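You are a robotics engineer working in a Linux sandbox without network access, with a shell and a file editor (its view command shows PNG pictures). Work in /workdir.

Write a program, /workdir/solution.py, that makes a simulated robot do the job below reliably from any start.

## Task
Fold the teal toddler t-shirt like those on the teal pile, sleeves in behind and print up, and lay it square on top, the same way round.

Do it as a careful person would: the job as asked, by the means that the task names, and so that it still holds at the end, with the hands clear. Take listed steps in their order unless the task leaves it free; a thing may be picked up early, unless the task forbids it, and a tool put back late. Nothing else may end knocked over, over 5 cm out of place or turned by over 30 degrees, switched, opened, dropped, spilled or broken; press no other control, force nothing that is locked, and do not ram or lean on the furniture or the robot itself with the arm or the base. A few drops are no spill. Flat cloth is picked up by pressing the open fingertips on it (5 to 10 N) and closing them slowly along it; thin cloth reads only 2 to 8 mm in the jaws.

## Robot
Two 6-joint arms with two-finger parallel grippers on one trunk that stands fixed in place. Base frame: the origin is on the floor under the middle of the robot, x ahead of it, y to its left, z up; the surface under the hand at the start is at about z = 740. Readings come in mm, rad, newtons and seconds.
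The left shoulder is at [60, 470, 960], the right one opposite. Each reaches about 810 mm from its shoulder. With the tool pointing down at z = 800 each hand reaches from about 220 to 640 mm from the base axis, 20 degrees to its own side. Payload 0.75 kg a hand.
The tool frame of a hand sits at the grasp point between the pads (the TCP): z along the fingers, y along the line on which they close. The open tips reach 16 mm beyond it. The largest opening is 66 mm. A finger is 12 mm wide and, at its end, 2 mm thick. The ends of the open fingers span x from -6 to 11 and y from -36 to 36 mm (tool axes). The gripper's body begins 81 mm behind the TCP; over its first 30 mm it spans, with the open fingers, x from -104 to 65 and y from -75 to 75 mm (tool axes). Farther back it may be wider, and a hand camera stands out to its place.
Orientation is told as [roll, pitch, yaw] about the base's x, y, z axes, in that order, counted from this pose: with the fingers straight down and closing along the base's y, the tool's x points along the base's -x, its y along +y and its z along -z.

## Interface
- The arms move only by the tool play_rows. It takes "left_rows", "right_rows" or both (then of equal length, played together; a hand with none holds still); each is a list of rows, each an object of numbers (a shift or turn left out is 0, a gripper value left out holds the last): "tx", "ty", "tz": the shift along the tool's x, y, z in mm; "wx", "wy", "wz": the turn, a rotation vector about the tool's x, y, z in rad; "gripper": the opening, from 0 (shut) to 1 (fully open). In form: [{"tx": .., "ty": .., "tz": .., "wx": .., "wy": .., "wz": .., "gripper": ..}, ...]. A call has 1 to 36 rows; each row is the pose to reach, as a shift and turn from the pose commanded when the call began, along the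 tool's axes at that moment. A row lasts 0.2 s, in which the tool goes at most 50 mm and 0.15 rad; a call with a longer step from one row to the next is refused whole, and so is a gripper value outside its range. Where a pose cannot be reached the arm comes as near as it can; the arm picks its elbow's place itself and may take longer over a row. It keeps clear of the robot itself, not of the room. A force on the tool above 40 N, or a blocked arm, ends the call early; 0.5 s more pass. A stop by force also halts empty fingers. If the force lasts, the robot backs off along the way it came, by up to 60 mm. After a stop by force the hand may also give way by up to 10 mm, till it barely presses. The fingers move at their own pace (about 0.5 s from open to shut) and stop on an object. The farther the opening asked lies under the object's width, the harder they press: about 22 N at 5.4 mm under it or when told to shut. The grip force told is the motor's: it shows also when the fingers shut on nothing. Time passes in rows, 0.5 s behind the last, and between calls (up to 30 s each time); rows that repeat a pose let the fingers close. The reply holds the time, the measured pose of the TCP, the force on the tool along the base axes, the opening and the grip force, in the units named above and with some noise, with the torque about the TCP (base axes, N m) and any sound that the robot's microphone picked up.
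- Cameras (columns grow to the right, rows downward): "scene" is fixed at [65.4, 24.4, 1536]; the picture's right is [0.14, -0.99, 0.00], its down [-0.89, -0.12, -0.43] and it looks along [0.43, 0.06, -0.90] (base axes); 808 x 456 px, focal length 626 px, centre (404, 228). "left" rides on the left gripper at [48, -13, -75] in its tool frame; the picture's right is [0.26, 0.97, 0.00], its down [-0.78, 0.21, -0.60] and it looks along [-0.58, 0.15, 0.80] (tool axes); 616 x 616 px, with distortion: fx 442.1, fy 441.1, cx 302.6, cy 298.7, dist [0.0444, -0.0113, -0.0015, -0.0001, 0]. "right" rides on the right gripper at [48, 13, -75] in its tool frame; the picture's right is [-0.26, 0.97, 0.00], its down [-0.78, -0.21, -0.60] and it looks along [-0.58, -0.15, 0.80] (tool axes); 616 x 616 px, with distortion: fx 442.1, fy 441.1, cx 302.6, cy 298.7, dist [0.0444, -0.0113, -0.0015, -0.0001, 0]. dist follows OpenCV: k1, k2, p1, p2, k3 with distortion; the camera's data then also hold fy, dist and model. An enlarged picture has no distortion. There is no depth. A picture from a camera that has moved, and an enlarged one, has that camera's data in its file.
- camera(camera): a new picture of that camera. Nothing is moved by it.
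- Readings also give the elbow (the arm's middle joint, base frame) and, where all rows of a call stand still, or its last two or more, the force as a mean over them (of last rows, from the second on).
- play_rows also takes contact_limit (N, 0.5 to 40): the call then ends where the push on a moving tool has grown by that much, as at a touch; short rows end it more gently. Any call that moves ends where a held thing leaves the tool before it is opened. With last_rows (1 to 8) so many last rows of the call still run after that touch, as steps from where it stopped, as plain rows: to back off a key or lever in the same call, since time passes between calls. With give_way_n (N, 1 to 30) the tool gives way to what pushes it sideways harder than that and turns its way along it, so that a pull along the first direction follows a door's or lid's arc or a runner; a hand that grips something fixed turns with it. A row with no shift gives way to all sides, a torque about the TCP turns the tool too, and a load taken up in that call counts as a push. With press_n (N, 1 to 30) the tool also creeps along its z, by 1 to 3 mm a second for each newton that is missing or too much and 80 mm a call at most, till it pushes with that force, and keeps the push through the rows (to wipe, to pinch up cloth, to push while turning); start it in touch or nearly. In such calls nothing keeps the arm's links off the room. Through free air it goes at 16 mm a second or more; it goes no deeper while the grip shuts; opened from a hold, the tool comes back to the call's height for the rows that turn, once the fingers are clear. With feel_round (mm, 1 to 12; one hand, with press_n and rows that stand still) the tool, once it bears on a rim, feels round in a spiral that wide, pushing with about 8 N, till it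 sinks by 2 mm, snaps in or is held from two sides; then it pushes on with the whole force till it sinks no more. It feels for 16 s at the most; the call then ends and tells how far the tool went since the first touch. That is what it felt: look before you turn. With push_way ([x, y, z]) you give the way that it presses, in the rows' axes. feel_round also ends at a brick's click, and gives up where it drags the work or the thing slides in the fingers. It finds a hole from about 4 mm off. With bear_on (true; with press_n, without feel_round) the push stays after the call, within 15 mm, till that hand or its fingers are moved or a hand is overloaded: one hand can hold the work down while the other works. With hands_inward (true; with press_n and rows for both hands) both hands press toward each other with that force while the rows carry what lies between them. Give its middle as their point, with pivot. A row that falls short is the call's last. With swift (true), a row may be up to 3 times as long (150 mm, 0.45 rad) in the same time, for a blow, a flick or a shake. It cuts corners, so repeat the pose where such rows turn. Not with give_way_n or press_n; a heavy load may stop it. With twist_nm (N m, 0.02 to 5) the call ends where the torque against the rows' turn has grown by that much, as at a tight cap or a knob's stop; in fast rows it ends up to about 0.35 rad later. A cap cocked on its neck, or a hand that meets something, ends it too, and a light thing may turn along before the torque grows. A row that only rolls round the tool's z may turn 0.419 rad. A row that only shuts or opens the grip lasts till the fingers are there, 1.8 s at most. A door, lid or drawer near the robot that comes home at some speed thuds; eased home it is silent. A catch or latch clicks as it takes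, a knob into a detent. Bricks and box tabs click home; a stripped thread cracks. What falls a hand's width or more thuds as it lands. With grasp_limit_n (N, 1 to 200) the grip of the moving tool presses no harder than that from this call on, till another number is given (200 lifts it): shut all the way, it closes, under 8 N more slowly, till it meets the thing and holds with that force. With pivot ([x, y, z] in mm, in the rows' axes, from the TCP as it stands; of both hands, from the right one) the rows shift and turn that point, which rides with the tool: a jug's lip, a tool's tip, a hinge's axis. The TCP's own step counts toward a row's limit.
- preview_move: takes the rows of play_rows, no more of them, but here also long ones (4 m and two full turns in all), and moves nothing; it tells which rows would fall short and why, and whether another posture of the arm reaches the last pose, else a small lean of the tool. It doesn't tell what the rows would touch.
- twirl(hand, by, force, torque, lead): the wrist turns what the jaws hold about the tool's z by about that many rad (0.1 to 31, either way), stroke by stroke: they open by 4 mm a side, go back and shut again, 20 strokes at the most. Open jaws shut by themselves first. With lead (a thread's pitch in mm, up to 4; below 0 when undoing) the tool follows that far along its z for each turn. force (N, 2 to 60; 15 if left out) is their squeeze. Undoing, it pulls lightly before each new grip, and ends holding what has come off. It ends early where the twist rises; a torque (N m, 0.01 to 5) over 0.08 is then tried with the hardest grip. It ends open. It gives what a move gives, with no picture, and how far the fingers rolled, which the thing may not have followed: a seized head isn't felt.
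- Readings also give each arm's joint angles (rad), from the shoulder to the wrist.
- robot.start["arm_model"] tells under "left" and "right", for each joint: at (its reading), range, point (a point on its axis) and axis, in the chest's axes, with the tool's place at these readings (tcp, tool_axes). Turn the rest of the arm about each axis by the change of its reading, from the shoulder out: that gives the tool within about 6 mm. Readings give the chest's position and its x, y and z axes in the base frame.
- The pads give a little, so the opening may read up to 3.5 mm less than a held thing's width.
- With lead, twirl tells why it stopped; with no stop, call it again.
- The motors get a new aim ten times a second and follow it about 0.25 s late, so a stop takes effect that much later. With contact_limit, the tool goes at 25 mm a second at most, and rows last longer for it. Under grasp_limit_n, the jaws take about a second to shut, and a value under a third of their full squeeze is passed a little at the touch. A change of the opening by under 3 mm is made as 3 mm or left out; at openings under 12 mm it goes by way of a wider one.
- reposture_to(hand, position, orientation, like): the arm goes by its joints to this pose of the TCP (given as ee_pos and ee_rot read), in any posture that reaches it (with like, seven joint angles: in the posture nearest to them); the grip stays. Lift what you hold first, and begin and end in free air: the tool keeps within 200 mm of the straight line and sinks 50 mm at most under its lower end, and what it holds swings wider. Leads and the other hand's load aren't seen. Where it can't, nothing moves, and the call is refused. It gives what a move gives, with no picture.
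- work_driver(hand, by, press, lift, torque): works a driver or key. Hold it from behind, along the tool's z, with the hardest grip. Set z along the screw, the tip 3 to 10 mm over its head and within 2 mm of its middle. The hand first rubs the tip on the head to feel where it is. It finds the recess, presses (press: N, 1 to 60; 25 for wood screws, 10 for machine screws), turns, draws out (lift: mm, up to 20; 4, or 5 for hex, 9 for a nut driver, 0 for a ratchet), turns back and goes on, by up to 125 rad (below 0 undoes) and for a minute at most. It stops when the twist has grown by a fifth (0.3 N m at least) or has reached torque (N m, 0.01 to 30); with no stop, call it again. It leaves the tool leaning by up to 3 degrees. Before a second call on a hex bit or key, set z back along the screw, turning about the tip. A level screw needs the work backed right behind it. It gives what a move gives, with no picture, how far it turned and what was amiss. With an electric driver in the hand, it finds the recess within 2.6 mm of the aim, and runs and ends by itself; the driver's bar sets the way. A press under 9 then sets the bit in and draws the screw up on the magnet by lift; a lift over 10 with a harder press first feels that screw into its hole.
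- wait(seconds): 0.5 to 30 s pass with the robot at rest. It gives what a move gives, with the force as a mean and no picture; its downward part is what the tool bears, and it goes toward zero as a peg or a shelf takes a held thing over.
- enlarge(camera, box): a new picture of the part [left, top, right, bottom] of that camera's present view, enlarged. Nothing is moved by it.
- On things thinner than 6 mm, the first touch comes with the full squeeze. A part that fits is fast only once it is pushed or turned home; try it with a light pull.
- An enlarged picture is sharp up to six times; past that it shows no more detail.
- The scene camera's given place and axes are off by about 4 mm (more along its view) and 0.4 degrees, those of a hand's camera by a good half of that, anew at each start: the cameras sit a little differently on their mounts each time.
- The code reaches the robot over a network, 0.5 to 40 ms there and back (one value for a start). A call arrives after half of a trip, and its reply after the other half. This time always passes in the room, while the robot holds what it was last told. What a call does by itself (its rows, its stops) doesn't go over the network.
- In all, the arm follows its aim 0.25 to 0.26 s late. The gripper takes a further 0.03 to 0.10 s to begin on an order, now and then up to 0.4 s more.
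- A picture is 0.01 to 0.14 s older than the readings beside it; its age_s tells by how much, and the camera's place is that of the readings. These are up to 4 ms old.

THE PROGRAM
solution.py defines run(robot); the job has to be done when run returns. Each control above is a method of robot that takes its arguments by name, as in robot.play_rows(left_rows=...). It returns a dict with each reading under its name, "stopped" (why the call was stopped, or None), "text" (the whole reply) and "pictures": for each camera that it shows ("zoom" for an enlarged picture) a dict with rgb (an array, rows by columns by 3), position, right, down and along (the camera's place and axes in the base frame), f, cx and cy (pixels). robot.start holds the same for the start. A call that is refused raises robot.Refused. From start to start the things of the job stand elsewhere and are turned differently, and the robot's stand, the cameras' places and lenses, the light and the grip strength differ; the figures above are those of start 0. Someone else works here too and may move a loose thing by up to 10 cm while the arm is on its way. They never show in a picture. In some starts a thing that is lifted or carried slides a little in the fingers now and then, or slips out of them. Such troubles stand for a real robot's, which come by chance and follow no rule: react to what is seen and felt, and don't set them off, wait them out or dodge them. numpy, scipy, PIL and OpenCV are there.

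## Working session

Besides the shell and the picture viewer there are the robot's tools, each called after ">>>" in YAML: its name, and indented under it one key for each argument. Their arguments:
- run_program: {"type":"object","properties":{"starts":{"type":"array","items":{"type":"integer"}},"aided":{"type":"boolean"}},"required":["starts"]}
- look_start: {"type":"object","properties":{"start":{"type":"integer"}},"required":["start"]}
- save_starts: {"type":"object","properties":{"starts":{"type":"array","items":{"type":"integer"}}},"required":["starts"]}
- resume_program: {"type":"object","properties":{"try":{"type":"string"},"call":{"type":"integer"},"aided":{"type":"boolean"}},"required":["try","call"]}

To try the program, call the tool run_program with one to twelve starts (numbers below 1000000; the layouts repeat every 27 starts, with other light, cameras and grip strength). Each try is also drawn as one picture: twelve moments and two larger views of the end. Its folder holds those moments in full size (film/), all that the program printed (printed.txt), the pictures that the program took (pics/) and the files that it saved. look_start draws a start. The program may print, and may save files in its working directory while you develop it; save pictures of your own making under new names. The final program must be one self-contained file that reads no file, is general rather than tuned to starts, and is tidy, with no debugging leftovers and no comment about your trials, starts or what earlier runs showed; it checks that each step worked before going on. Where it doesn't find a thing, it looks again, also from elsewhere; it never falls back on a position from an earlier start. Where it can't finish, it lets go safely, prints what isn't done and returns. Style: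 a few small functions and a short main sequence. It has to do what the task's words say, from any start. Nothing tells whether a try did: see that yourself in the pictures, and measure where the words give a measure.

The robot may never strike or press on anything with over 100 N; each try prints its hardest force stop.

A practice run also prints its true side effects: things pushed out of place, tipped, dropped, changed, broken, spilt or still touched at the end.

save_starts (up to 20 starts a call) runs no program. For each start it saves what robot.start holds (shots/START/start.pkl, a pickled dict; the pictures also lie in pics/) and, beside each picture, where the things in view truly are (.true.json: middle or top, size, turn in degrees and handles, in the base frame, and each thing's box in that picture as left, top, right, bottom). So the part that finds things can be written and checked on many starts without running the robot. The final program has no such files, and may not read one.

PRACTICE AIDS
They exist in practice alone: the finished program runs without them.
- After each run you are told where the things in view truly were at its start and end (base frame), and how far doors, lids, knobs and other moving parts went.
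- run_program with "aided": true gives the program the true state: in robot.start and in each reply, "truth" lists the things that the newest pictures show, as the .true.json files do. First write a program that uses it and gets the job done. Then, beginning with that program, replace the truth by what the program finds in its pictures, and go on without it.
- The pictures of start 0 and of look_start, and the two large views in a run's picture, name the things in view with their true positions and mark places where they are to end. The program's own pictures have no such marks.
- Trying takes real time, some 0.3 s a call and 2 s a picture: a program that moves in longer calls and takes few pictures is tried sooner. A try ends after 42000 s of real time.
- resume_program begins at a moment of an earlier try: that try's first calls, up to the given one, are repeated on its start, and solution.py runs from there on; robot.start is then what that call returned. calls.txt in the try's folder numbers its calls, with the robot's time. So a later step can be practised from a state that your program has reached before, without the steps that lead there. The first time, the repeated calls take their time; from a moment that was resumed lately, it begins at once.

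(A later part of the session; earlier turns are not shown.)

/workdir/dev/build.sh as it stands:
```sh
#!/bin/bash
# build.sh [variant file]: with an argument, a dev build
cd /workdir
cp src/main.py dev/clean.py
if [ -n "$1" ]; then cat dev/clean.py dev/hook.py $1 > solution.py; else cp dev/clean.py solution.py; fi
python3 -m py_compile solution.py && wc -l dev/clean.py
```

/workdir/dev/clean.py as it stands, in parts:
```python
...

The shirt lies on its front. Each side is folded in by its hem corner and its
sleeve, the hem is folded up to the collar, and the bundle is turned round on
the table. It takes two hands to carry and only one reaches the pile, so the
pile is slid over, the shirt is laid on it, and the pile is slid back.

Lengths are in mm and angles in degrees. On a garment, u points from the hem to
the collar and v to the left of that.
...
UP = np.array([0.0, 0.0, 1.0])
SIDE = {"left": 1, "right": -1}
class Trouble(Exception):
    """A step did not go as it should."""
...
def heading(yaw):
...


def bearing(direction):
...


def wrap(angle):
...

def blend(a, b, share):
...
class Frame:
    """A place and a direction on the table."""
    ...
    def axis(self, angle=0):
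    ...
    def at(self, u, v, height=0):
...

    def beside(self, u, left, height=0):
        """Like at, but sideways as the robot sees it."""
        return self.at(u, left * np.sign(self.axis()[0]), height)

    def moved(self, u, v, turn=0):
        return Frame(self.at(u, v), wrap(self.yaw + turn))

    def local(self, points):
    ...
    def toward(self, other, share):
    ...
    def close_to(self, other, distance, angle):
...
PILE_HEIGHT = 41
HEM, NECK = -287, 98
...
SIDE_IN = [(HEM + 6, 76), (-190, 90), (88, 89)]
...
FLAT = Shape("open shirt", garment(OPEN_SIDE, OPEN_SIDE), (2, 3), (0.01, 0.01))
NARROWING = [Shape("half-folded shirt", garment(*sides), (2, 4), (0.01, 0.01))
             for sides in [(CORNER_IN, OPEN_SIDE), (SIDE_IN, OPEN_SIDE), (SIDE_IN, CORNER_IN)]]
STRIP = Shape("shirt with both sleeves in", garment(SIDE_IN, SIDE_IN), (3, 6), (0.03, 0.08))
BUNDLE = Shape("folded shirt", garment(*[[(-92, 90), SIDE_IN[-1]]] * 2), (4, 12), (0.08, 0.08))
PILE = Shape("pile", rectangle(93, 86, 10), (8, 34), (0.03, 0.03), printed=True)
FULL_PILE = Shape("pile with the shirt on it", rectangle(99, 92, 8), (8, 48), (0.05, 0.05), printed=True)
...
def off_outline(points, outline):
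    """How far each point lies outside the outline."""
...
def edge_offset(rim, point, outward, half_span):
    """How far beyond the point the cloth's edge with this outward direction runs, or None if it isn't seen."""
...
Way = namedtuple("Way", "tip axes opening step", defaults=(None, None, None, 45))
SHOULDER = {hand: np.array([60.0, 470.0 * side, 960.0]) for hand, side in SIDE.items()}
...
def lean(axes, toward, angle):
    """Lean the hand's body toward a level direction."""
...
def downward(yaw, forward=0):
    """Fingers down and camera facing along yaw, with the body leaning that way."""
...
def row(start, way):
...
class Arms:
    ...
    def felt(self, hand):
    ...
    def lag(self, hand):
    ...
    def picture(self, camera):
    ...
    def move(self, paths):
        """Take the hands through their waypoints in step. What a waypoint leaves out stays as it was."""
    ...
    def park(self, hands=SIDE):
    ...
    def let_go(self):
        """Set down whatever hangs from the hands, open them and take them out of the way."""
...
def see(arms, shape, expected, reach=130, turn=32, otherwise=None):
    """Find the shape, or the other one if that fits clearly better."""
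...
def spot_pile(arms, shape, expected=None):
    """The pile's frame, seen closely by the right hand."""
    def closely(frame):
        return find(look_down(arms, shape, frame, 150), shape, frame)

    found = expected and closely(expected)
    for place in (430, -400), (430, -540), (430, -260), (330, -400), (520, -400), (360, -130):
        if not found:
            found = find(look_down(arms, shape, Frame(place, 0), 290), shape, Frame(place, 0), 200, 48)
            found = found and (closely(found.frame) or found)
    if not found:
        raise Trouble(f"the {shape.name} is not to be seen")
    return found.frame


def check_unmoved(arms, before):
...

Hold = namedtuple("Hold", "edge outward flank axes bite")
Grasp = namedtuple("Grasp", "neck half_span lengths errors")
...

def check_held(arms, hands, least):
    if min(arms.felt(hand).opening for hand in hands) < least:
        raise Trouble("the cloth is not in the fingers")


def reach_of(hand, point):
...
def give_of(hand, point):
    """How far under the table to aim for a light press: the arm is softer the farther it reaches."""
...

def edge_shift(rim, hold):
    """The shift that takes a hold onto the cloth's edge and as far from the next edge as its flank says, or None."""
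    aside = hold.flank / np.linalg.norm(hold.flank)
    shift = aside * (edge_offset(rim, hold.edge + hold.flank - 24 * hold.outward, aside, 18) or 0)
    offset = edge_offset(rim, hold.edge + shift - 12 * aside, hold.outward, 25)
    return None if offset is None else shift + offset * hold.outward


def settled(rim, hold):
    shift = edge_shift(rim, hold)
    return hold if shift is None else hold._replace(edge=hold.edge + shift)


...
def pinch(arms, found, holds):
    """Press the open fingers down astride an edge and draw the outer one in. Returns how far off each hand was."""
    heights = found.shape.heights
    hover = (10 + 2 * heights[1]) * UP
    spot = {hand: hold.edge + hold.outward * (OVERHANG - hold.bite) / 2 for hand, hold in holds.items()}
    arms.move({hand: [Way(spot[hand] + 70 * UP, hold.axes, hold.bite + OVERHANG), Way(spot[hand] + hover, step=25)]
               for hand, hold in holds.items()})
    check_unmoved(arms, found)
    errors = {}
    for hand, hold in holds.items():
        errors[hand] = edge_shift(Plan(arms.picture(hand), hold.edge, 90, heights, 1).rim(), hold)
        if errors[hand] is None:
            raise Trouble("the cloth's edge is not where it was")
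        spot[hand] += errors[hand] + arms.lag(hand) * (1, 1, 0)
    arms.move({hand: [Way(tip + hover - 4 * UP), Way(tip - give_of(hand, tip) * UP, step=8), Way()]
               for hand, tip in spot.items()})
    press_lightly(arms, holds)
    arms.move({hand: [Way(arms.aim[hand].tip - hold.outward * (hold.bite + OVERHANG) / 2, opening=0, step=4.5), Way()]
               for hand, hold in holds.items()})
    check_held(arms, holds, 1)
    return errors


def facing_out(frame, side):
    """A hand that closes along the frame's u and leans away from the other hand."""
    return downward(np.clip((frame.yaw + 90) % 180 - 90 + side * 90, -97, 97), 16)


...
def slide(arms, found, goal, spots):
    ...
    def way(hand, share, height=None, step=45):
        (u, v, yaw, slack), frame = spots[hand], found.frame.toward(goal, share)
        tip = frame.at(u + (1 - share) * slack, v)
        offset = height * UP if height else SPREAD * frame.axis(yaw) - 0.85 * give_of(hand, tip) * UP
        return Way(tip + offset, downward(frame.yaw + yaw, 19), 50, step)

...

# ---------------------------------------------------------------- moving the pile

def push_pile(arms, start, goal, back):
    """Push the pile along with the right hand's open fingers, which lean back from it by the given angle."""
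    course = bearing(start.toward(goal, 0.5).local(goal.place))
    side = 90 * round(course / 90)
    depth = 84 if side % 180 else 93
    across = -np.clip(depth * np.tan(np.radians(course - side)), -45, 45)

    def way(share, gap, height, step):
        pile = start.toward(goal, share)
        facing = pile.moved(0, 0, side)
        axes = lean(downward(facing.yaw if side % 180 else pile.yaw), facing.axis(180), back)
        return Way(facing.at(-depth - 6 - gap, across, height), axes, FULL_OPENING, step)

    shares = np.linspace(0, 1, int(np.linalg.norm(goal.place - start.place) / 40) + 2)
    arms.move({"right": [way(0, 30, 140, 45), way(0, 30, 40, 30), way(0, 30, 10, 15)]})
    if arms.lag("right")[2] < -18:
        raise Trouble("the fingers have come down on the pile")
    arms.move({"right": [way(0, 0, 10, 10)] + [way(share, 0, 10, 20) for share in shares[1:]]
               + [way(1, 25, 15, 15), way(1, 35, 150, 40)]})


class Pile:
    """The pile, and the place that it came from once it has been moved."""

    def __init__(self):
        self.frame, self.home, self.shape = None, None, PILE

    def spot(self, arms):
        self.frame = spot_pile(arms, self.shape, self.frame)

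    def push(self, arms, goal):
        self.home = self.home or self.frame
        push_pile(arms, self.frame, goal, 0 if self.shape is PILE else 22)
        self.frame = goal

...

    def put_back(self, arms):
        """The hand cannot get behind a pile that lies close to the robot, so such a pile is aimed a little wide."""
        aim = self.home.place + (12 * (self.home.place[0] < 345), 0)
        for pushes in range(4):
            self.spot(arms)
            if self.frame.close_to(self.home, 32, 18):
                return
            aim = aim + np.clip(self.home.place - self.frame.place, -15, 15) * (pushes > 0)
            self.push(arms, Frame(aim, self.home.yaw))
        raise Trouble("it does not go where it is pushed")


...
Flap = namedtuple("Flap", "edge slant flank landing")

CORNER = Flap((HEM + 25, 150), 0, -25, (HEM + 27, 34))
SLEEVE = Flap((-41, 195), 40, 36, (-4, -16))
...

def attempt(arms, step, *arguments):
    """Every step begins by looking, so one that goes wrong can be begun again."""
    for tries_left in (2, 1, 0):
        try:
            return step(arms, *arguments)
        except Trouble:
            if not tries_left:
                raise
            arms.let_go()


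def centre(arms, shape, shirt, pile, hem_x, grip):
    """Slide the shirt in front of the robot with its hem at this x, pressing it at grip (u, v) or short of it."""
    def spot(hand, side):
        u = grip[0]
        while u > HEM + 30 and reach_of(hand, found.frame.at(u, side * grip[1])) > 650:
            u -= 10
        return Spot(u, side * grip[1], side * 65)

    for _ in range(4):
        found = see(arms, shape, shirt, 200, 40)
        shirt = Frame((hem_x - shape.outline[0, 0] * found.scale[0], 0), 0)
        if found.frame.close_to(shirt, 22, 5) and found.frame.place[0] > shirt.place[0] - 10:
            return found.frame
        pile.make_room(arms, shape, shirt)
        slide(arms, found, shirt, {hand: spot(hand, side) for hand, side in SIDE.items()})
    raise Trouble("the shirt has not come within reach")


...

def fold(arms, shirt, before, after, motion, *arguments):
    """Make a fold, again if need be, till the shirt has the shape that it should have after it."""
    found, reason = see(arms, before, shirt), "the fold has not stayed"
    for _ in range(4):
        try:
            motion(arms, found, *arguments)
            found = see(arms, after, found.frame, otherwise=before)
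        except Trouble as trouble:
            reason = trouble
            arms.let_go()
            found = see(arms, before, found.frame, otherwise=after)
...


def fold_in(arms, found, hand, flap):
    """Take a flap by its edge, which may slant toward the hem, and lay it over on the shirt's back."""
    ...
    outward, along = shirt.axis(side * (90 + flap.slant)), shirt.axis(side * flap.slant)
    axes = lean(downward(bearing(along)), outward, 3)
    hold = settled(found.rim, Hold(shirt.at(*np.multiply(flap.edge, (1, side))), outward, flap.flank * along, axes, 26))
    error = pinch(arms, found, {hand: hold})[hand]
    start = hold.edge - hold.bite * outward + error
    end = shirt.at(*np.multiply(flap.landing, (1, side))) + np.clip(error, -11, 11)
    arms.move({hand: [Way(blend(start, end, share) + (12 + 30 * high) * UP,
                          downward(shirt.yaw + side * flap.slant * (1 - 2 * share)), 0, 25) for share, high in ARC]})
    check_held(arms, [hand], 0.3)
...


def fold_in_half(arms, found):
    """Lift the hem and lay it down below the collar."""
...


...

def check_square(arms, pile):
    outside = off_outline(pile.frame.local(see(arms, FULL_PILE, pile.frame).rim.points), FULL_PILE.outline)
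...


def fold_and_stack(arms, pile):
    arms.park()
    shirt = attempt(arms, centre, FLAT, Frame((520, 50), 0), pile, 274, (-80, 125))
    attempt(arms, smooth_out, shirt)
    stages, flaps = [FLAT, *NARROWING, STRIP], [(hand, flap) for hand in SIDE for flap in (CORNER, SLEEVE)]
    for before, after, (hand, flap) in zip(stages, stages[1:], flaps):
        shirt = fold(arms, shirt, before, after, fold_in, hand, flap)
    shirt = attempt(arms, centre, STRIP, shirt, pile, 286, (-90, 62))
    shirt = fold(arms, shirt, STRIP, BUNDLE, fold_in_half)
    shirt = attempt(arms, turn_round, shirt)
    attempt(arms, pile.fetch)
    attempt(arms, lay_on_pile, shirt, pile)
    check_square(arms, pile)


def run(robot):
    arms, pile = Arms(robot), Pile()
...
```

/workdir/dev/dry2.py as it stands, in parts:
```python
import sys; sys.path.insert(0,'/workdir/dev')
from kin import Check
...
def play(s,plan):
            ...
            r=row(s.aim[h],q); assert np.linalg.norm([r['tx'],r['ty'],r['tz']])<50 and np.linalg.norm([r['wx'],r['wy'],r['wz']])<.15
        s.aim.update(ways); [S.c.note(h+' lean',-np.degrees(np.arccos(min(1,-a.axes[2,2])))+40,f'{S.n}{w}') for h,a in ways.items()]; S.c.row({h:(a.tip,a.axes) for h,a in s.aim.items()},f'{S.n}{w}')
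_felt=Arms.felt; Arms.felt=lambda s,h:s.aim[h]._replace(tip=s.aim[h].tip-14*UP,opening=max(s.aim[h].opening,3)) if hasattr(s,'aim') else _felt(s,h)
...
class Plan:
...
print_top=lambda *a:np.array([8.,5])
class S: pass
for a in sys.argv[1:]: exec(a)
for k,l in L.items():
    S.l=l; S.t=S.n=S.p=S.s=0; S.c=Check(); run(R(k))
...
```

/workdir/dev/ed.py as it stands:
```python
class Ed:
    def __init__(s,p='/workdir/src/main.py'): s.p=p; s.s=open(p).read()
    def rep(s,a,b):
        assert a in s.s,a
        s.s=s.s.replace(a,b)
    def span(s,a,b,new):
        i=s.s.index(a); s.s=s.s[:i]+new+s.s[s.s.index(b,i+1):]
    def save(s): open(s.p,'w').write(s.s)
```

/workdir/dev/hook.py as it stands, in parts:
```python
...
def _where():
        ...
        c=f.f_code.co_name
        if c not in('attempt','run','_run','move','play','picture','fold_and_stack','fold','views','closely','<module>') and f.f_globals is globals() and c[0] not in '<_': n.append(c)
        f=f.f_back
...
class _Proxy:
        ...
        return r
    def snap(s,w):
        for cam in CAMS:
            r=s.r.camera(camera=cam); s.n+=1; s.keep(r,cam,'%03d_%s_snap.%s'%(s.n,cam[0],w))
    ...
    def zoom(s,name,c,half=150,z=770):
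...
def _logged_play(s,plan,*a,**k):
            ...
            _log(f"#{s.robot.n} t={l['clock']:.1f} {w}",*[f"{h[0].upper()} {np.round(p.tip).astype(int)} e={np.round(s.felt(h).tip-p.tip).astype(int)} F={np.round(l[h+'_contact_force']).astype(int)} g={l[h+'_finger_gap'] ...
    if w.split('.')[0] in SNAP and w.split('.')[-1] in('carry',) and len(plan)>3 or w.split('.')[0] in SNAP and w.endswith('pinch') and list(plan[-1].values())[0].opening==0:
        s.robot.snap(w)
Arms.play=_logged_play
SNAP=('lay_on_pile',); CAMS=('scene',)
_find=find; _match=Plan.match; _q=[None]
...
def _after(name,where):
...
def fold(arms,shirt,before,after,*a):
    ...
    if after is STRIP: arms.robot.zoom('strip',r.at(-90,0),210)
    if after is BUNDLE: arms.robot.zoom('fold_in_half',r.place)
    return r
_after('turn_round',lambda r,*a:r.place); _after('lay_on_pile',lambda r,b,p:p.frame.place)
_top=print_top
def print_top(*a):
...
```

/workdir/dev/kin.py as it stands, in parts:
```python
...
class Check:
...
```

```bash
cd /workdir; cat > /tmp/e.py <<'E'
import sys; sys.path.insert(0,'/workdir/dev')
from ed import Ed
e=Ed()
e.span('The shirt lies on its front.','Lengths are in mm','''The shirt lies on its front. Each side is folded in by its hem corner and its
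sleeve, the shoulders are laid on the hem, and the bundle is turned round on the
table. It takes two hands to carry and only one reaches the pile, so the pile is
slid over, the shirt is drawn onto it, and the pile is slid back.

''')
e.span('    def beside(','    def moved(','')
e.rep('(4, 12), (0.08, 0.08))','(4, 12), (0.08, 0.08), printed=True)')
e.rep('''    """The pile's frame, seen closely by the right hand."""''','''    """The pile's frame, seen closely by a hand."""''')
e.rep('(520, -400), (360, -130):','(520, -400), (330, -60):')
e.span('Hold = namedtuple(','def check_held','''Mark = namedtuple("Mark", "offset outward half_span")
Hold = namedtuple("Hold", "edge outward marks axes bite")
Grasp = namedtuple("Grasp", "middle offsets errors splay")
Stop = namedtuple("Stop", "middle height swing", defaults=(1,))

OVERHANG = 8
CREEP, TAUT, SPREAD = 18, 4, 6
LIGHT_PRESS = 9.5, 17


''')
e.span('def edge_shift(','def settled(','''def square_marks(outward, flank):
    """Where to look for an edge, and for the next one round the corner that lies so far to its flank."""
    aside = flank / np.linalg.norm(flank)
    return Mark(flank - 24 * outward, aside, 18), Mark(-12 * aside, outward, 25)


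def edge_shift(rim, hold):
    """The shift that takes both marks of a hold onto the cloth's edges, or None."""
    flank, front = hold.marks
    shift = flank.outward * (edge_offset(rim, hold.edge + flank.offset, *flank[1:]) or 0)
    offset = edge_offset(rim, hold.edge + shift + front.offset, *front[1:])
    along = np.cross(flank.outward, UP)
    return None if offset is None else shift + along * offset / (along @ front.outward)


''')
e.rep('''    """Press the open fingers down astride an edge and draw the outer one in. Returns how far off each hand was."""
''','''    """Press the open fingers down astride an edge and draw the outer one in. Returns how far off each hand was.

    A hand that leans forward creeps back as it presses, so it is set down a little ahead.
    """
''')
e.rep('''        spot[hand] += errors[hand] + arms.lag(hand) * (1, 1, 0)
''','''        spot[hand] += errors[hand] + (arms.lag(hand) - CREEP * hold.axes[2, 0] * hold.axes[:, 0]) * (1, 1, 0)
''')
e.span('def facing_out(','# ---------------------------------------------------------------- moving the pile','''def facing_out(hand, tip, frame, splay):
    """A hand that leans away from the other one and closes along u, turned by the splay as far as its wrist can."""
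    side, arm = SIDE[hand], bearing(tip - SHOULDER[hand])
    roll = min((side * (frame.yaw - arm) + 90 + splay) % 360, 167)
    return downward(arm + side * roll, 16 + abs(splay) / 4)


def take(arms, found, holds, splay):
    """Pinch with both hands, and note where they hold the cloth."""
    holds = {hand: settled(found.rim, hold) for hand, hold in holds.items()}
    grips = {hand: hold.edge - hold.bite * hold.outward for hand, hold in holds.items()}
    middle = Frame(blend(*grips.values(), 0.5), found.frame.yaw)
    offsets = {hand: middle.local(grip) + (0, TAUT * SIDE[hand]) for hand, grip in grips.items()}
    return Grasp(middle, offsets, pinch(arms, found, holds), splay)


def carry(arms, grasp, stops):
    """Take the point between the hands from stop to stop. A swing from 1 to -1 mirrors the grasp, as a fold does."""
    def way(hand, stop):
        tip = stop.middle.at(*grasp.offsets[hand] * (stop.swing, 1), stop.height) + grasp.errors[hand]
        return Way(tip, facing_out(hand, tip, stop.middle, stop.swing * grasp.splay), step=18)

    arms.move({hand: [way(hand, stop) for stop in stops] for hand in SIDE})
    check_held(arms, SIDE, 0.3)


def release(arms, grasp, frame):
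    """Open the fingers and draw them off the end that they held, toward the robot."""
    def path(hand):
        clear = arms.aim[hand].tip + 28 * frame.axis(SIDE[hand] * (180 - max(grasp.splay, 10)))
        return [Way(opening=arms.felt(hand).opening + 18), Way(clear, step=13), Way(clear + 65 * UP)]

    with suppress(Trouble):
        arms.move({hand: path(hand) for hand in SIDE})
    arms.let_go()


def slide(arms, found, goal, spots):
    """Press the cloth at one spot for each hand (u, v and the hand's yaw) and take it along the table."""
    def way(hand, share, height=None, step=45):
        (u, v, yaw), frame = spots[hand], found.frame.toward(goal, share)
        offset = height * UP if height else SPREAD * frame.axis(yaw) - 0.85 * give_of(hand, frame.at(u, v)) * UP
        return Way(frame.at(u, v) + offset, downward(frame.yaw + yaw, 19), 50, step)

    travel = max(np.linalg.norm(way(hand, 1).tip - way(hand, 0).tip) for hand in spots)
    shares = np.linspace(0, 1, int(travel / 15 + abs(wrap(goal.yaw - found.frame.yaw)) / 15) + 2)[1:]
    arms.move({hand: [way(hand, 0, 90), way(hand, 0, 35, 30)] for hand in spots})
    check_unmoved(arms, found)
    arms.move({hand: [way(hand, 0, 8, 14), way(hand, 0, step=12), Way()] for hand in spots})
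    arms.move({hand: [way(hand, share) for share in shares] + [way(hand, 1, 20, 15), way(hand, 1, 90)]
               for hand in spots})
    arms.park()


def bring(arms, shape, expected, goal, grip):
    """Slide the shirt to the goal, pressing it at grip (u, v) or as near to that as each hand reaches."""
    def spot(hand, side):
        u, v = grip[0], side * grip[1]
        while u > shape.outline[0, 0] + 30 and max(reach_of(hand, frame.at(u, v)) for frame in (found.frame, goal)) > 655:
            u -= 10
        return u, v, side * 65

    for leeway in 12, 22, 26, 30:
        found = see(arms, shape, expected, 200, 40)
        if found.frame.close_to(goal, leeway, leeway / 3.5):
            return found.frame
        slide(arms, found, goal, {hand: spot(hand, side) for hand, side in SIDE.items()})
        expected = goal
    raise Trouble(f"the {shape.name} does not go where it is drawn")


''')
e.span('def push_pile(','    course =','''def push_pile(arms, hand, start, goal, back):
    """Push the pile along with the open fingers, which lean back from it by the given angle."""
''')
e.span('    arms.move({"right": [way(0, 30, 140','class Pile','''    ahead = Way(axes=downward(0))
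    arms.move({hand: [ahead, way(0, 30, 140, 45), way(0, 30, 40, 30), way(0, 30, 10, 15)]})
    if arms.lag(hand)[2] < -18:
        raise Trouble("the fingers have come down on the pile")
    arms.move({hand: [way(0, 0, 10, 10)] + [way(share, 0, 10, 20) for share in shares[1:]]
               + [way(1, 25, 15, 15), way(1, 35, 150, 40), ahead]})


''')
e.span('    def push(self','    def put_back','''    def push(self, arms, goal, hand="right"):
        self.home = self.home or self.frame
        arms.park(SIDE.keys() - {hand})
        push_pile(arms, hand, self.frame, goal, 0 if self.shape is PILE else 22)
        self.frame = goal

    def make_room(self, arms, shape, frames):
        """Push the pile aside if it lies where this shape is to go."""
        sides = np.vstack(np.linspace(shape.outline, np.roll(shape.outline, 1, 0), 12))
        taken = np.array([frame.at(u, v) for frame in frames for u, v in sides])
        for least in 42, 30:
            self.spot(arms)
            room = off_outline(self.frame.local(taken), PILE.outline).min()
            if room > least:
                break
            self.push(arms, self.frame.moved(0, room - 65))
        arms.park()

    def berth(self, point, distance):
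        """The frame that the pile can be pushed to sideways so that this point lies at that distance along its u."""
        way = point - self.frame.place
        yaw = np.clip(bearing(way) - np.degrees(np.arccos(distance / np.linalg.norm(way))), -5, 18)
        return Frame(point, yaw).moved(-distance, 0)

    def fetch(self, arms, goal):
        for _ in range(3):
            self.spot(arms)
            self.push(arms, goal)
            arms.park()
            self.frame = see(arms, PILE, goal).frame
            if self.frame.close_to(goal, 30, 15):
                return
        raise Trouble("the pile has not come within reach")

''')
e.span('    def put_back','        for pushes in','''    def put_back(self, arms):
        """The left hand begins, till the right one gets round the pile. Near the robot it is aimed a little wide."""
        self.spot(arms)
        y = self.frame.place[1]
        if y > -130:
            self.push(arms, self.frame.toward(self.home, (y + 175) / (y - self.home.place[1])), "left")
            arms.park()
        aim = self.home.place + (12 * (self.home.place[0] < 345), 0)
''')
e.span('CORNER = Flap(','def attempt','''CORNER = Flap((HEM + 25, 150), 0, -25, (HEM + 27, 41))
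SLEEVE = Flap((-37, 199), 40, 30, (1, -19))
ARC = [(0, 12), (0.1, 25), (0.28, 37), (0.5, 42), (0.72, 38), (0.9, 26), (1, 15)]

SHOULDER_SPLAY = 42
LIFT = [(0, 12, 1), (-10, 70, 0.7), (-10, 210, 0)]
HEM_AFTER_LIFT, SHORT_OF_HEM = -240, 18
LAY_DOWN = [(0.1, 185), (0.3, 170), (0.6, 130), (0.82, 76), (0.94, 42), (1, 22)]

FOLD_PLACE, FOLD_TO_PILE = np.array([478, -12]), 155
FOLD_BITE, TIPS_TO_PRINT = 32, 94


''')
e.span('def centre(','def fold(','''def centre(arms, pile):
    """Slide the open shirt in front of the robot, then draw it away by its shoulders, which takes out the slack."""
    shirt = see(arms, FLAT, Frame((520, 50), 0), 200, 40).frame
    near, far = Frame((min(shirt.place[0], 520), 0), 0), Frame((550, 0), 0)
    pile.make_room(arms, FLAT, [near, far])
    shirt = bring(arms, FLAT, shirt, near, (-80, 125))
    return bring(arms, FLAT, shirt, far, (15, 125))


''')
e.span('def fold(','def fold_in(','''def fold(arms, shirt, before, after, hand, flap):
    """Fold a flap in, again if need be, till the shirt has the shape that it should have after it."""
    found, reason = see(arms, before, shirt), "the fold has not stayed"
    for _ in range(4):
        try:
            fold_in(arms, found, hand, flap)
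            found = see(arms, after, found.frame, otherwise=before)
        except Trouble as trouble:
            reason = trouble
            arms.let_go()
            found = see(arms, before, found.frame, otherwise=after)
        if found.shape is after:
            return found.frame
    raise Trouble(reason)


''')
e.span('    axes = lean(downward(bearing(along))','    error = pinch','''    edge, marks = shirt.at(*np.multiply(flap.edge, (1, side))), square_marks(outward, flap.flank * along)
    hold = settled(found.rim, Hold(edge, outward, marks, lean(downward(bearing(along)), outward, 3), 26))
''')
e.rep('(12 + 30 * high) * UP','height * UP'); e.rep('0, 25) for share, high in ARC]','0, 25) for share, height in ARC]')
e.span('def fold_in_half(','def check_square','''def shoulder_hold(found, hand):
    """A hold on the slant across a shoulder corner, which takes the folded-in sleeve too."""
    side, strip = SIDE[hand], found.frame
    edge = strip.at(*found.scale * SIDE_IN[-1] * (1, side) - (4, 0))
    outward, aside = strip.axis(side * SHOULDER_SPLAY), strip.axis(side * 90)
    marks = Mark(-11 * strip.axis(), aside, 12), Mark(11 * strip.axis() - 14 * aside, strip.axis(side * 22), 11)
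    return Hold(edge, outward, marks, lean(facing_out(hand, edge, strip, SHOULDER_SPLAY), outward, 7), 33)


def middle_of_hem(picture, expected):
    rim = Plan(picture, expected.place, 160, STRIP.heights, 2).rim()
    u = -(edge_offset(rim, expected.at(0, 0), expected.axis(180), 50) or 0)
    left, right = (edge_offset(rim, expected.at(u + 30, side * 84), expected.axis(side * 90), 25) or 0 for side in (1, -1))
    return expected.at(u, (left - right) / 2)


def fold_in_half(arms, strip):
    """Lift the shoulders, see where that has drawn the hem, and lay them on it. The print is then up."""
    found = see(arms, STRIP, strip)
    grasp = take(arms, found, {hand: shoulder_hold(found, hand) for hand in SIDE}, SHOULDER_SPLAY)
    lift = [Stop(grasp.middle.moved(u, 0), height, swing) for u, height, swing in LIFT]
    carry(arms, grasp, lift)
    top = lift[-1].middle
    hem = middle_of_hem(arms.picture("scene"), top.moved(HEM_AFTER_LIFT, 0))
    end = Frame(hem, bearing(top.place - hem[:2])).moved(SHORT_OF_HEM, 0)
    carry(arms, grasp, [Stop(top.toward(end, share), height, -share) for share, height in LAY_DOWN])
    release(arms, grasp, end)
    return end.moved(60, 0, 180)


def turn_round(arms, bundle, goal):
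    """Turn the folded shirt on the table, half of the way at a stroke."""
    for _ in range(5):
        found = see(arms, BUNDLE, bundle, turn=44)
        yaw = found.frame.yaw
        turn = (goal.yaw - yaw + 270) % 360 - 270
        if abs(turn) < 20:
            return found.frame
        bundle = found.frame.toward(goal, 0.5).moved(0, 0) if 0 else None
        share = 0.5 if abs(turn) > 110 else 1
        bundle = Frame(blend(found.frame.place, goal.place, share), yaw + share * turn)
        angle = 90 - share * turn / 2 - yaw
        u, v, _ = 64 * heading(angle)
        slide(arms, found, bundle, {"left": (u, v, angle - 28), "right": (-u, -v, angle - 152)})
    raise Trouble("the shirt has not turned round")


def meet_pile(arms, bundle, pile):
    """Bring the folded shirt and the pile in line, the same way round, with the pile nearer to the robot."""
    reach = FOLD_TO_PILE - BUNDLE.outline[0, 0]
    berth = pile.berth(FOLD_PLACE, FOLD_TO_PILE)
    bundle = attempt(arms, turn_round, bundle, berth.moved(reach - 85, 0))
    bundle = attempt(arms, bring, BUNDLE, bundle, berth.moved(reach + 5, 0), (-10, 58))
    attempt(arms, pile.fetch, berth)
    if pile.frame.local(bundle.place)[0] < reach - 14:
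        return attempt(arms, bring, BUNDLE, bundle, pile.frame.moved(reach + 5, 0), (-10, 58))
    return bundle


def fold_hold(found, hand):
    """A hold on the fold opposite the collar, a little way in from its corner."""
    side, bundle, back = SIDE[hand], found.frame, found.frame.axis(180)
    u, v = BUNDLE.outline[0] * found.scale
    edge = bundle.at(u, side * (v - 20))
    axes = lean(facing_out(hand, edge, bundle, 0), back, 8)
    return Hold(edge, back, square_marks(back, 20 * bundle.axis(side * 90)), axes, FOLD_BITE)


def lay_on_pile(arms, bundle, pile):
    """Draw the shirt by its fold over the pile, and let its print tell how far it has still to go."""
    pile.frame = see(arms, PILE, pile.frame).frame
    found = see(arms, BUNDLE, bundle)
    half_length = np.ptp(BUNDLE.outline[:, 0]) * found.scale[0] / 2
    grasp = take(arms, found, {hand: fold_hold(found, hand) for hand in SIDE}, 0)
    end, short = pile.frame.moved(FOLD_BITE - half_length, 0), 25
    carry(arms, grasp, [Stop(grasp.middle, 15), Stop(grasp.middle.moved(-12, 0), PILE_HEIGHT + 30),
                        Stop(end.moved(140, 0), PILE_HEIGHT + 42), Stop(end.moved(70, 0), PILE_HEIGHT + 36),
                        Stop(end.moved(short, 0), PILE_HEIGHT + 22)])
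    pile.shape = FULL_PILE
    top = print_top(arms.picture("scene"), pile.frame)
    if top is not None:
        end = end.moved(*np.clip((half_length - TIPS_TO_PRINT + short, 0) - top, -20, 20) * (0.8, 0.5))
    carry(arms, grasp, [Stop(end, PILE_HEIGHT + 18)])
    release(arms, grasp, end)


''')
e.rep('''        bundle = found.frame.toward(goal, 0.5).moved(0, 0) if 0 else None
''','')
e.span('def fold_and_stack','def run(','''def fold_and_stack(arms, pile):
    arms.park()
    shirt = attempt(arms, centre, pile)
    stages, flaps = [FLAT, *NARROWING, STRIP], [(hand, flap) for hand in SIDE for flap in (CORNER, SLEEVE)]
    for before, after, (hand, flap) in zip(stages, stages[1:], flaps):
        shirt = fold(arms, shirt, before, after, hand, flap)
    shirt = attempt(arms, bring, STRIP, shirt, Frame((495, 0), 0), (-215, 58))
    shirt = attempt(arms, fold_in_half, shirt)
    shirt = meet_pile(arms, shirt, pile)
    attempt(arms, lay_on_pile, shirt, pile)
    check_square(arms, pile)


''')
e.save()
E
python3 /tmp/e.py && dev/build.sh && sed -i 's/^print_top=.*/print_top=lambda *a:np.array([33.,0])/' dev/dry2.py && python3 dev/dry2.py
```

```text
830 dev/clean.py
0 228 {'left plate': (1.2, '76lay_on_pile.release'), 'right plate': (13.6, '76lay_on_pile.release'), 'hands': (-3.6, '62meet_pile.bring.slide')}
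1 216 {'left plate': (10.0, '72lay_on_pile.release'), 'right plate': (8.8, '72lay_on_pile.release'), 'hands': (-3.6, '58meet_pile.bring.slide')}
2 216 {'left plate': (-2.3, '72lay_on_pile.release'), 'hands': (-5.2, '57meet_pile.bring.slide')}
3 222 {'left plate': (7.1, '72lay_on_pile.release'), 'right plate': (12.1, '72lay_on_pile.release'), 'hands': (-3.6, '58meet_pile.bring.slide')}
4 216 {'left plate': (3.9, '72lay_on_pile.release'), 'right plate': (13.6, '72lay_on_pile.release'), 'hands': (-1.6, '37bring.slide')}
5 217 {'left plate': (-2.3, '72lay_on_pile.release'), 'hands': (-5.0, '58meet_pile.bring.slide')}
6 219 {'left plate': (-2.3, '72lay_on_pile.release'), 'hands': (-5.2, '57meet_pile.bring.slide')}
7 242 {'left plate': (-2.3, '79lay_on_pile.release'), 'hands': (-5.0, '65meet_pile.bring.slide')}
8 216 {'left plate': (1.5, '72lay_on_pile.release'), 'right plate': (13.6, '72lay_on_pile.release'), 'hands': (-3.6, '58meet_pile.bring.slide')}
9 230 {'left plate': (-2.3, '76lay_on_pile.release'), 'hands': (-5.0, '62meet_pile.bring.slide')}
10 218 {'left plate': (-2.3, '72lay_on_pile.release'), 'hands': (-5.0, '58meet_pile.bring.slide')}
11 217 {'left plate': (-2.3, '72lay_on_pile.release'), 'hands': (-5.0, '58meet_pile.bring.slide')}
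12 217 {'left plate': (0.7, '72lay_on_pile.release'), 'right plate': (13.6, '72lay_on_pile.release'), 'hands': (-3.6, '58meet_pile.bring.slide')}
13 218 {'left plate': (7.5, '72lay_on_pile.release'), 'right plate': (11.5, '72lay_on_pile.release'), 'hands': (-3.6, '58meet_pile.bring.slide')}
20 219 {'left plate': (-2.3, '72lay_on_pile.release'), 'hands': (-5.2, '57meet_pile.bring.slide')}
21 229 {'left plate': (9.7, '76lay_on_pile.release'), 'right plate': (9.1, '76lay_on_pile.release'), 'hands': (-3.6, '62meet_pile.bring.slide')}
22 222 {'left plate': (-2.3, '72lay_on_pile.release'), 'hands': (-5.2, '57meet_pile.bring.slide')}
23 230 {'left plate': (-1.5, '76lay_on_pile.release'), 'hands': (-5.2, '61meet_pile.bring.slide')}
```

```bash
cd /workdir; cat > /tmp/e.py <<'E'
import sys; sys.path.insert(0,'/workdir/dev')
from ed import Ed
e=Ed()
e.rep('(-10, 58)','(-5, 62)'); e.rep('(-215, 58)','(-215, 60)'); e.rep('return u, v, side * 65','return u, v, side * 70')
e.rep('[478, -12]','[486, -12]'); e.rep('-5, 18)','-5, 15)')
e.save()
E
python3 /tmp/e.py && dev/build.sh && cat >> dev/dry2.py <<'E'
if ALL: print(S.c.worst)
E
sed -i 's/^class S: pass/class S: pass\nALL=0; ONLY=None/; s/^for k,l in L.items():/for k,l in L.items():\n    if ONLY is not None and k!=ONLY: continue/' dev/dry2.py; python3 dev/dry2.py; cat > /tmp/d.py <<'E'
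src=open('/workdir/dev/dry2.py').read()
src=src.replace("S.c.row({h:","S.by.setdefault(w,Check()).row({h:(a.tip,a.axes) for h,a in s.aim.items()},S.n); S.c.row({h:").replace("S.l=l;","S.by={}; S.l=l;")
import sys; sys.argv=['x','ONLY='+sys.argv[1]]
exec(src)
for w,c in S.by.items():
    if 'park' not in w: print(w,{k:v[0] for k,v in c.worst.items() if v[0]<25})
E
cp /tmp/d.py dev/dry3.py; python3 dev/dry3.py 9
```

```text
830 dev/clean.py
0 228 {'left plate': (10.2, '76lay_on_pile.release'), 'right plate': (13.6, '76lay_on_pile.release'), 'hands': (3.9, '59meet_pile.turn_round.slide')}
1 217 {'left plate': (13.6, '72lay_on_pile.release'), 'right plate': (13.6, '72lay_on_pile.release'), 'hands': (1.9, '55meet_pile.turn_round.slide')}
2 217 {'left plate': (6.1, '72lay_on_pile.release')}
3 223 {'left plate': (13.6, '72lay_on_pile.release'), 'right plate': (13.6, '72lay_on_pile.release'), 'hands': (2.5, '55meet_pile.turn_round.slide')}
4 217 {'left plate': (13.0, '72lay_on_pile.release'), 'right plate': (13.6, '72lay_on_pile.release'), 'hands': (3.2, '55meet_pile.turn_round.slide')}
5 217 {'left plate': (6.1, '72lay_on_pile.release')}
6 219 {'left plate': (6.1, '72lay_on_pile.release')}
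7 242 {'left plate': (6.1, '79lay_on_pile.release')}
8 215 {'left plate': (10.6, '72lay_on_pile.release'), 'right plate': (13.6, '72lay_on_pile.release'), 'right table': (14.2, '59meet_pile.bring.slide'), 'hands': (3.8, '55meet_pile.turn_round.slide')}
9 230 {'left plate': (6.1, '76lay_on_pile.release')}
10 218 {'left plate': (6.1, '72lay_on_pile.release')}
11 217 {'left plate': (6.1, '72lay_on_pile.release')}
12 218 {'left plate': (9.3, '72lay_on_pile.release'), 'right plate': (13.6, '72lay_on_pile.release'), 'hands': (4.2, '55meet_pile.turn_round.slide')}
13 217 {'left plate': (13.6, '72lay_on_pile.release'), 'right plate': (13.6, '72lay_on_pile.release'), 'hands': (2.4, '55meet_pile.turn_round.slide')}
20 220 {'left plate': (6.1, '72lay_on_pile.release')}
21 229 {'left plate': (13.6, '76lay_on_pile.release'), 'right plate': (13.6, '76lay_on_pile.release'), 'right table': (14.9, '10centre.bring.slide'), 'hands': (1.9, '59meet_pile.turn_round.slide')}
22 222 {'left plate': (6.1, '72lay_on_pile.release')}
23 229 {'left plate': (7.1, '76lay_on_pile.release')}
9 230 {'left plate': (6.1, '76lay_on_pile.release')}
centre.make_room.spot.spot_pile.look_down {'right q5': 12.8}
centre.make_room.spot.spot_pile.closely.look_down {'right q5': 18.1}
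centre.make_room.push.push_pile {}
centre.bring.slide {'left q2': 2.7, 'right q2': 2.7}
fold.fold_in.pinch {'left q2': 15.7, 'left plate': 23.0, 'right q2': 15.7, 'right plate': 23.0}
fold.fold_in {'left q2': 3.3, 'left plate': 23.0, 'right q2': 3.3, 'right plate': 23.0}
bring.slide {'left plate': 20.3, 'right plate': 20.3, 'hands': 6.6}
fold_in_half.take.pinch {'left q2': 12.0, 'left roll': 19.4, 'left table': 17.6, 'right q2': 12.0, 'right roll': 19.4, 'right table': 17.6}
fold_in_half.carry {'left q2': 14.5, 'left roll': 18.0, 'right q2': 14.5, 'right roll': 18.0, 'hands': 19.3}
fold_in_half.release {'hands': 19.3}
fold_in_half.release.let_go {}
meet_pile.turn_round.slide {'left q2': 2.7, 'right q2': 2.7, 'hands': 4.8}
meet_pile.bring.slide {'left q2': 2.9, 'right q2': 2.8, 'right table': 15.5, 'hands': 8.7}
meet_pile.fetch.spot.spot_pile.closely.look_down {}
meet_pile.fetch.push.push_pile {}
lay_on_pile.take.pinch {'left q2': 16.6, 'right q2': 7.0}
lay_on_pile.carry {'left q2': 16.5, 'left roll': 14.1, 'left plate': 13.6, 'right q2': 3.7}
lay_on_pile.release {'left roll': 8.8, 'left plate': 6.1}
lay_on_pile.release.let_go {'left roll': 8.4, 'left plate': 14.0}
put_back.spot.spot_pile.closely.look_down {}
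put_back.push.push_pile {'left q2': 14.2, 'left q5min': 18.8, 'left plate': 17.3, 'right q2': 14.3}
let_go {}
```

```bash
cd /workdir; sed -i 's/u, v, _ = 64 \* heading(angle)/u, v, _ = 66 * heading(angle)/' src/main.py; python3 - <<'E'
s=open('dev/hook.py').read()
s=s.replace("SNAP=('lay_on_pile',)","SNAP=('fold_in_half','lay_on_pile')")
s=s.replace("    if after is BUNDLE: arms.robot.zoom('fold_in_half',r.place)\n","")
s=s.replace("_after('turn_round',lambda r,*a:r.place);","_after('fold_in_half',lambda r,*a:r.place); _after('meet_pile',lambda r,*a:r.place);")
s=s.replace("    if w.split('.')[0] in SNAP and w.split('.')[-1] in('carry',) and len(plan)>3 or w.split('.')[0] in SNAP and w.endswith('pinch') and list(plan[-1].values())[0].opening==0:\n        s.robot.snap(w)\n",
"    if w.split('.')[0] in SNAP and w.endswith('pinch') and list(plan[-1].values())[0].opening==0: s.robot.snap(w,('left','right'))\n")
s=s.replace("def snap(s,w):\n        for cam in CAMS:","def snap(s,w,cams=('scene',)):\n        for cam in cams:")
s=s.replace("_top=print_top","""_carry=carry
def carry(arms,grasp,stops):
    w=_sys._getframe(1).f_code.co_name
    if len(stops)>4 and SPLIT: _carry(arms,grasp,stops[:3]); arms.robot.snap(w+'.mid'); stops=stops[3:]
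    _carry(arms,grasp,stops)
    if stops[-1].height<60: arms.robot.snap(w+'.end')
SPLIT=True
_top=print_top""")
s=s.replace("'closely','<module>')","'closely','meet_pile','take','<module>')")
open('dev/hook.py','w').write(s)
E
cat > dev/v1.py <<'E'
def VARIANT(n):
    k=n%27
    if k%3==1: return dict(LIFT=[(0,12,1),(-10,55,0.8),(-35,115,0.4),(-64,150,0)],HEM_AFTER_LIFT=-275,LAY_DOWN=[(0.25,150),(0.4,138),(0.55,122),(0.8,76),(0.94,42),(1,22)])
    return {}
E
dev/build.sh; python3 dev/dry2.py 'LIFT=[(0,12,1),(-10,55,0.8),(-35,115,0.4),(-64,150,0)]' HEM_AFTER_LIFT=-280 'LAY_DOWN=[(0.25,150),(0.55,122),(0.8,76),(0.94,42),(1,22)]' ONLY=1; sed -n '/^def put_back/,/^$/p;/def put_back/,/raise Trouble/p' src/main.py
```

```text
830 dev/clean.py
1 217 {'left plate': (-50.7, '50meet_pile.turn_round.slide'), 'right plate': (0.9, '46fold_in_half.release')}
    def put_back(self, arms):
        """The left hand begins, till the right one gets round the pile. Near the robot it is aimed a little wide."""
        self.spot(arms)
        y = self.frame.place[1]
        if y > -130:
            self.push(arms, self.frame.toward(self.home, (y + 175) / (y - self.home.place[1])), "left")
            arms.park()
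        aim = self.home.place + (12 * (self.home.place[0] < 345), 0)
        for pushes in range(4):
            self.spot(arms)
            if self.frame.close_to(self.home, 32, 18):
                return
            aim = aim + np.clip(self.home.place - self.frame.place, -15, 15) * (pushes > 0)
            self.push(arms, Frame(aim, self.home.yaw))
        raise Trouble("it does not go where it is pushed")
```

```bash
cd /workdir; cat >> dev/v1.py <<'E'
_turn=turn_round
def turn_round(arms,bundle,goal):
    if bundle.place[0]<355:
        found=see(arms,BUNDLE,bundle); bundle=Frame((400,0),180)
        slide(arms,found,bundle,{"left":(-10,-62,-110),"right":(-10,62,110)})
    return _turn(arms,bundle,goal)
E
dev/build.sh; python3 dev/dry2.py "exec(open('dev/v1.py').read()); globals().update(VARIANT(1))" ONLY=1; dev/build.sh dev/v1.py; python3 -m pyflakes solution.py 2>/dev/null
```

```text
830 dev/clean.py
1 225 {'left plate': (5.9, '46fold_in_half.release'), 'right plate': (5.9, '46fold_in_half.release')}
830 dev/clean.py
```

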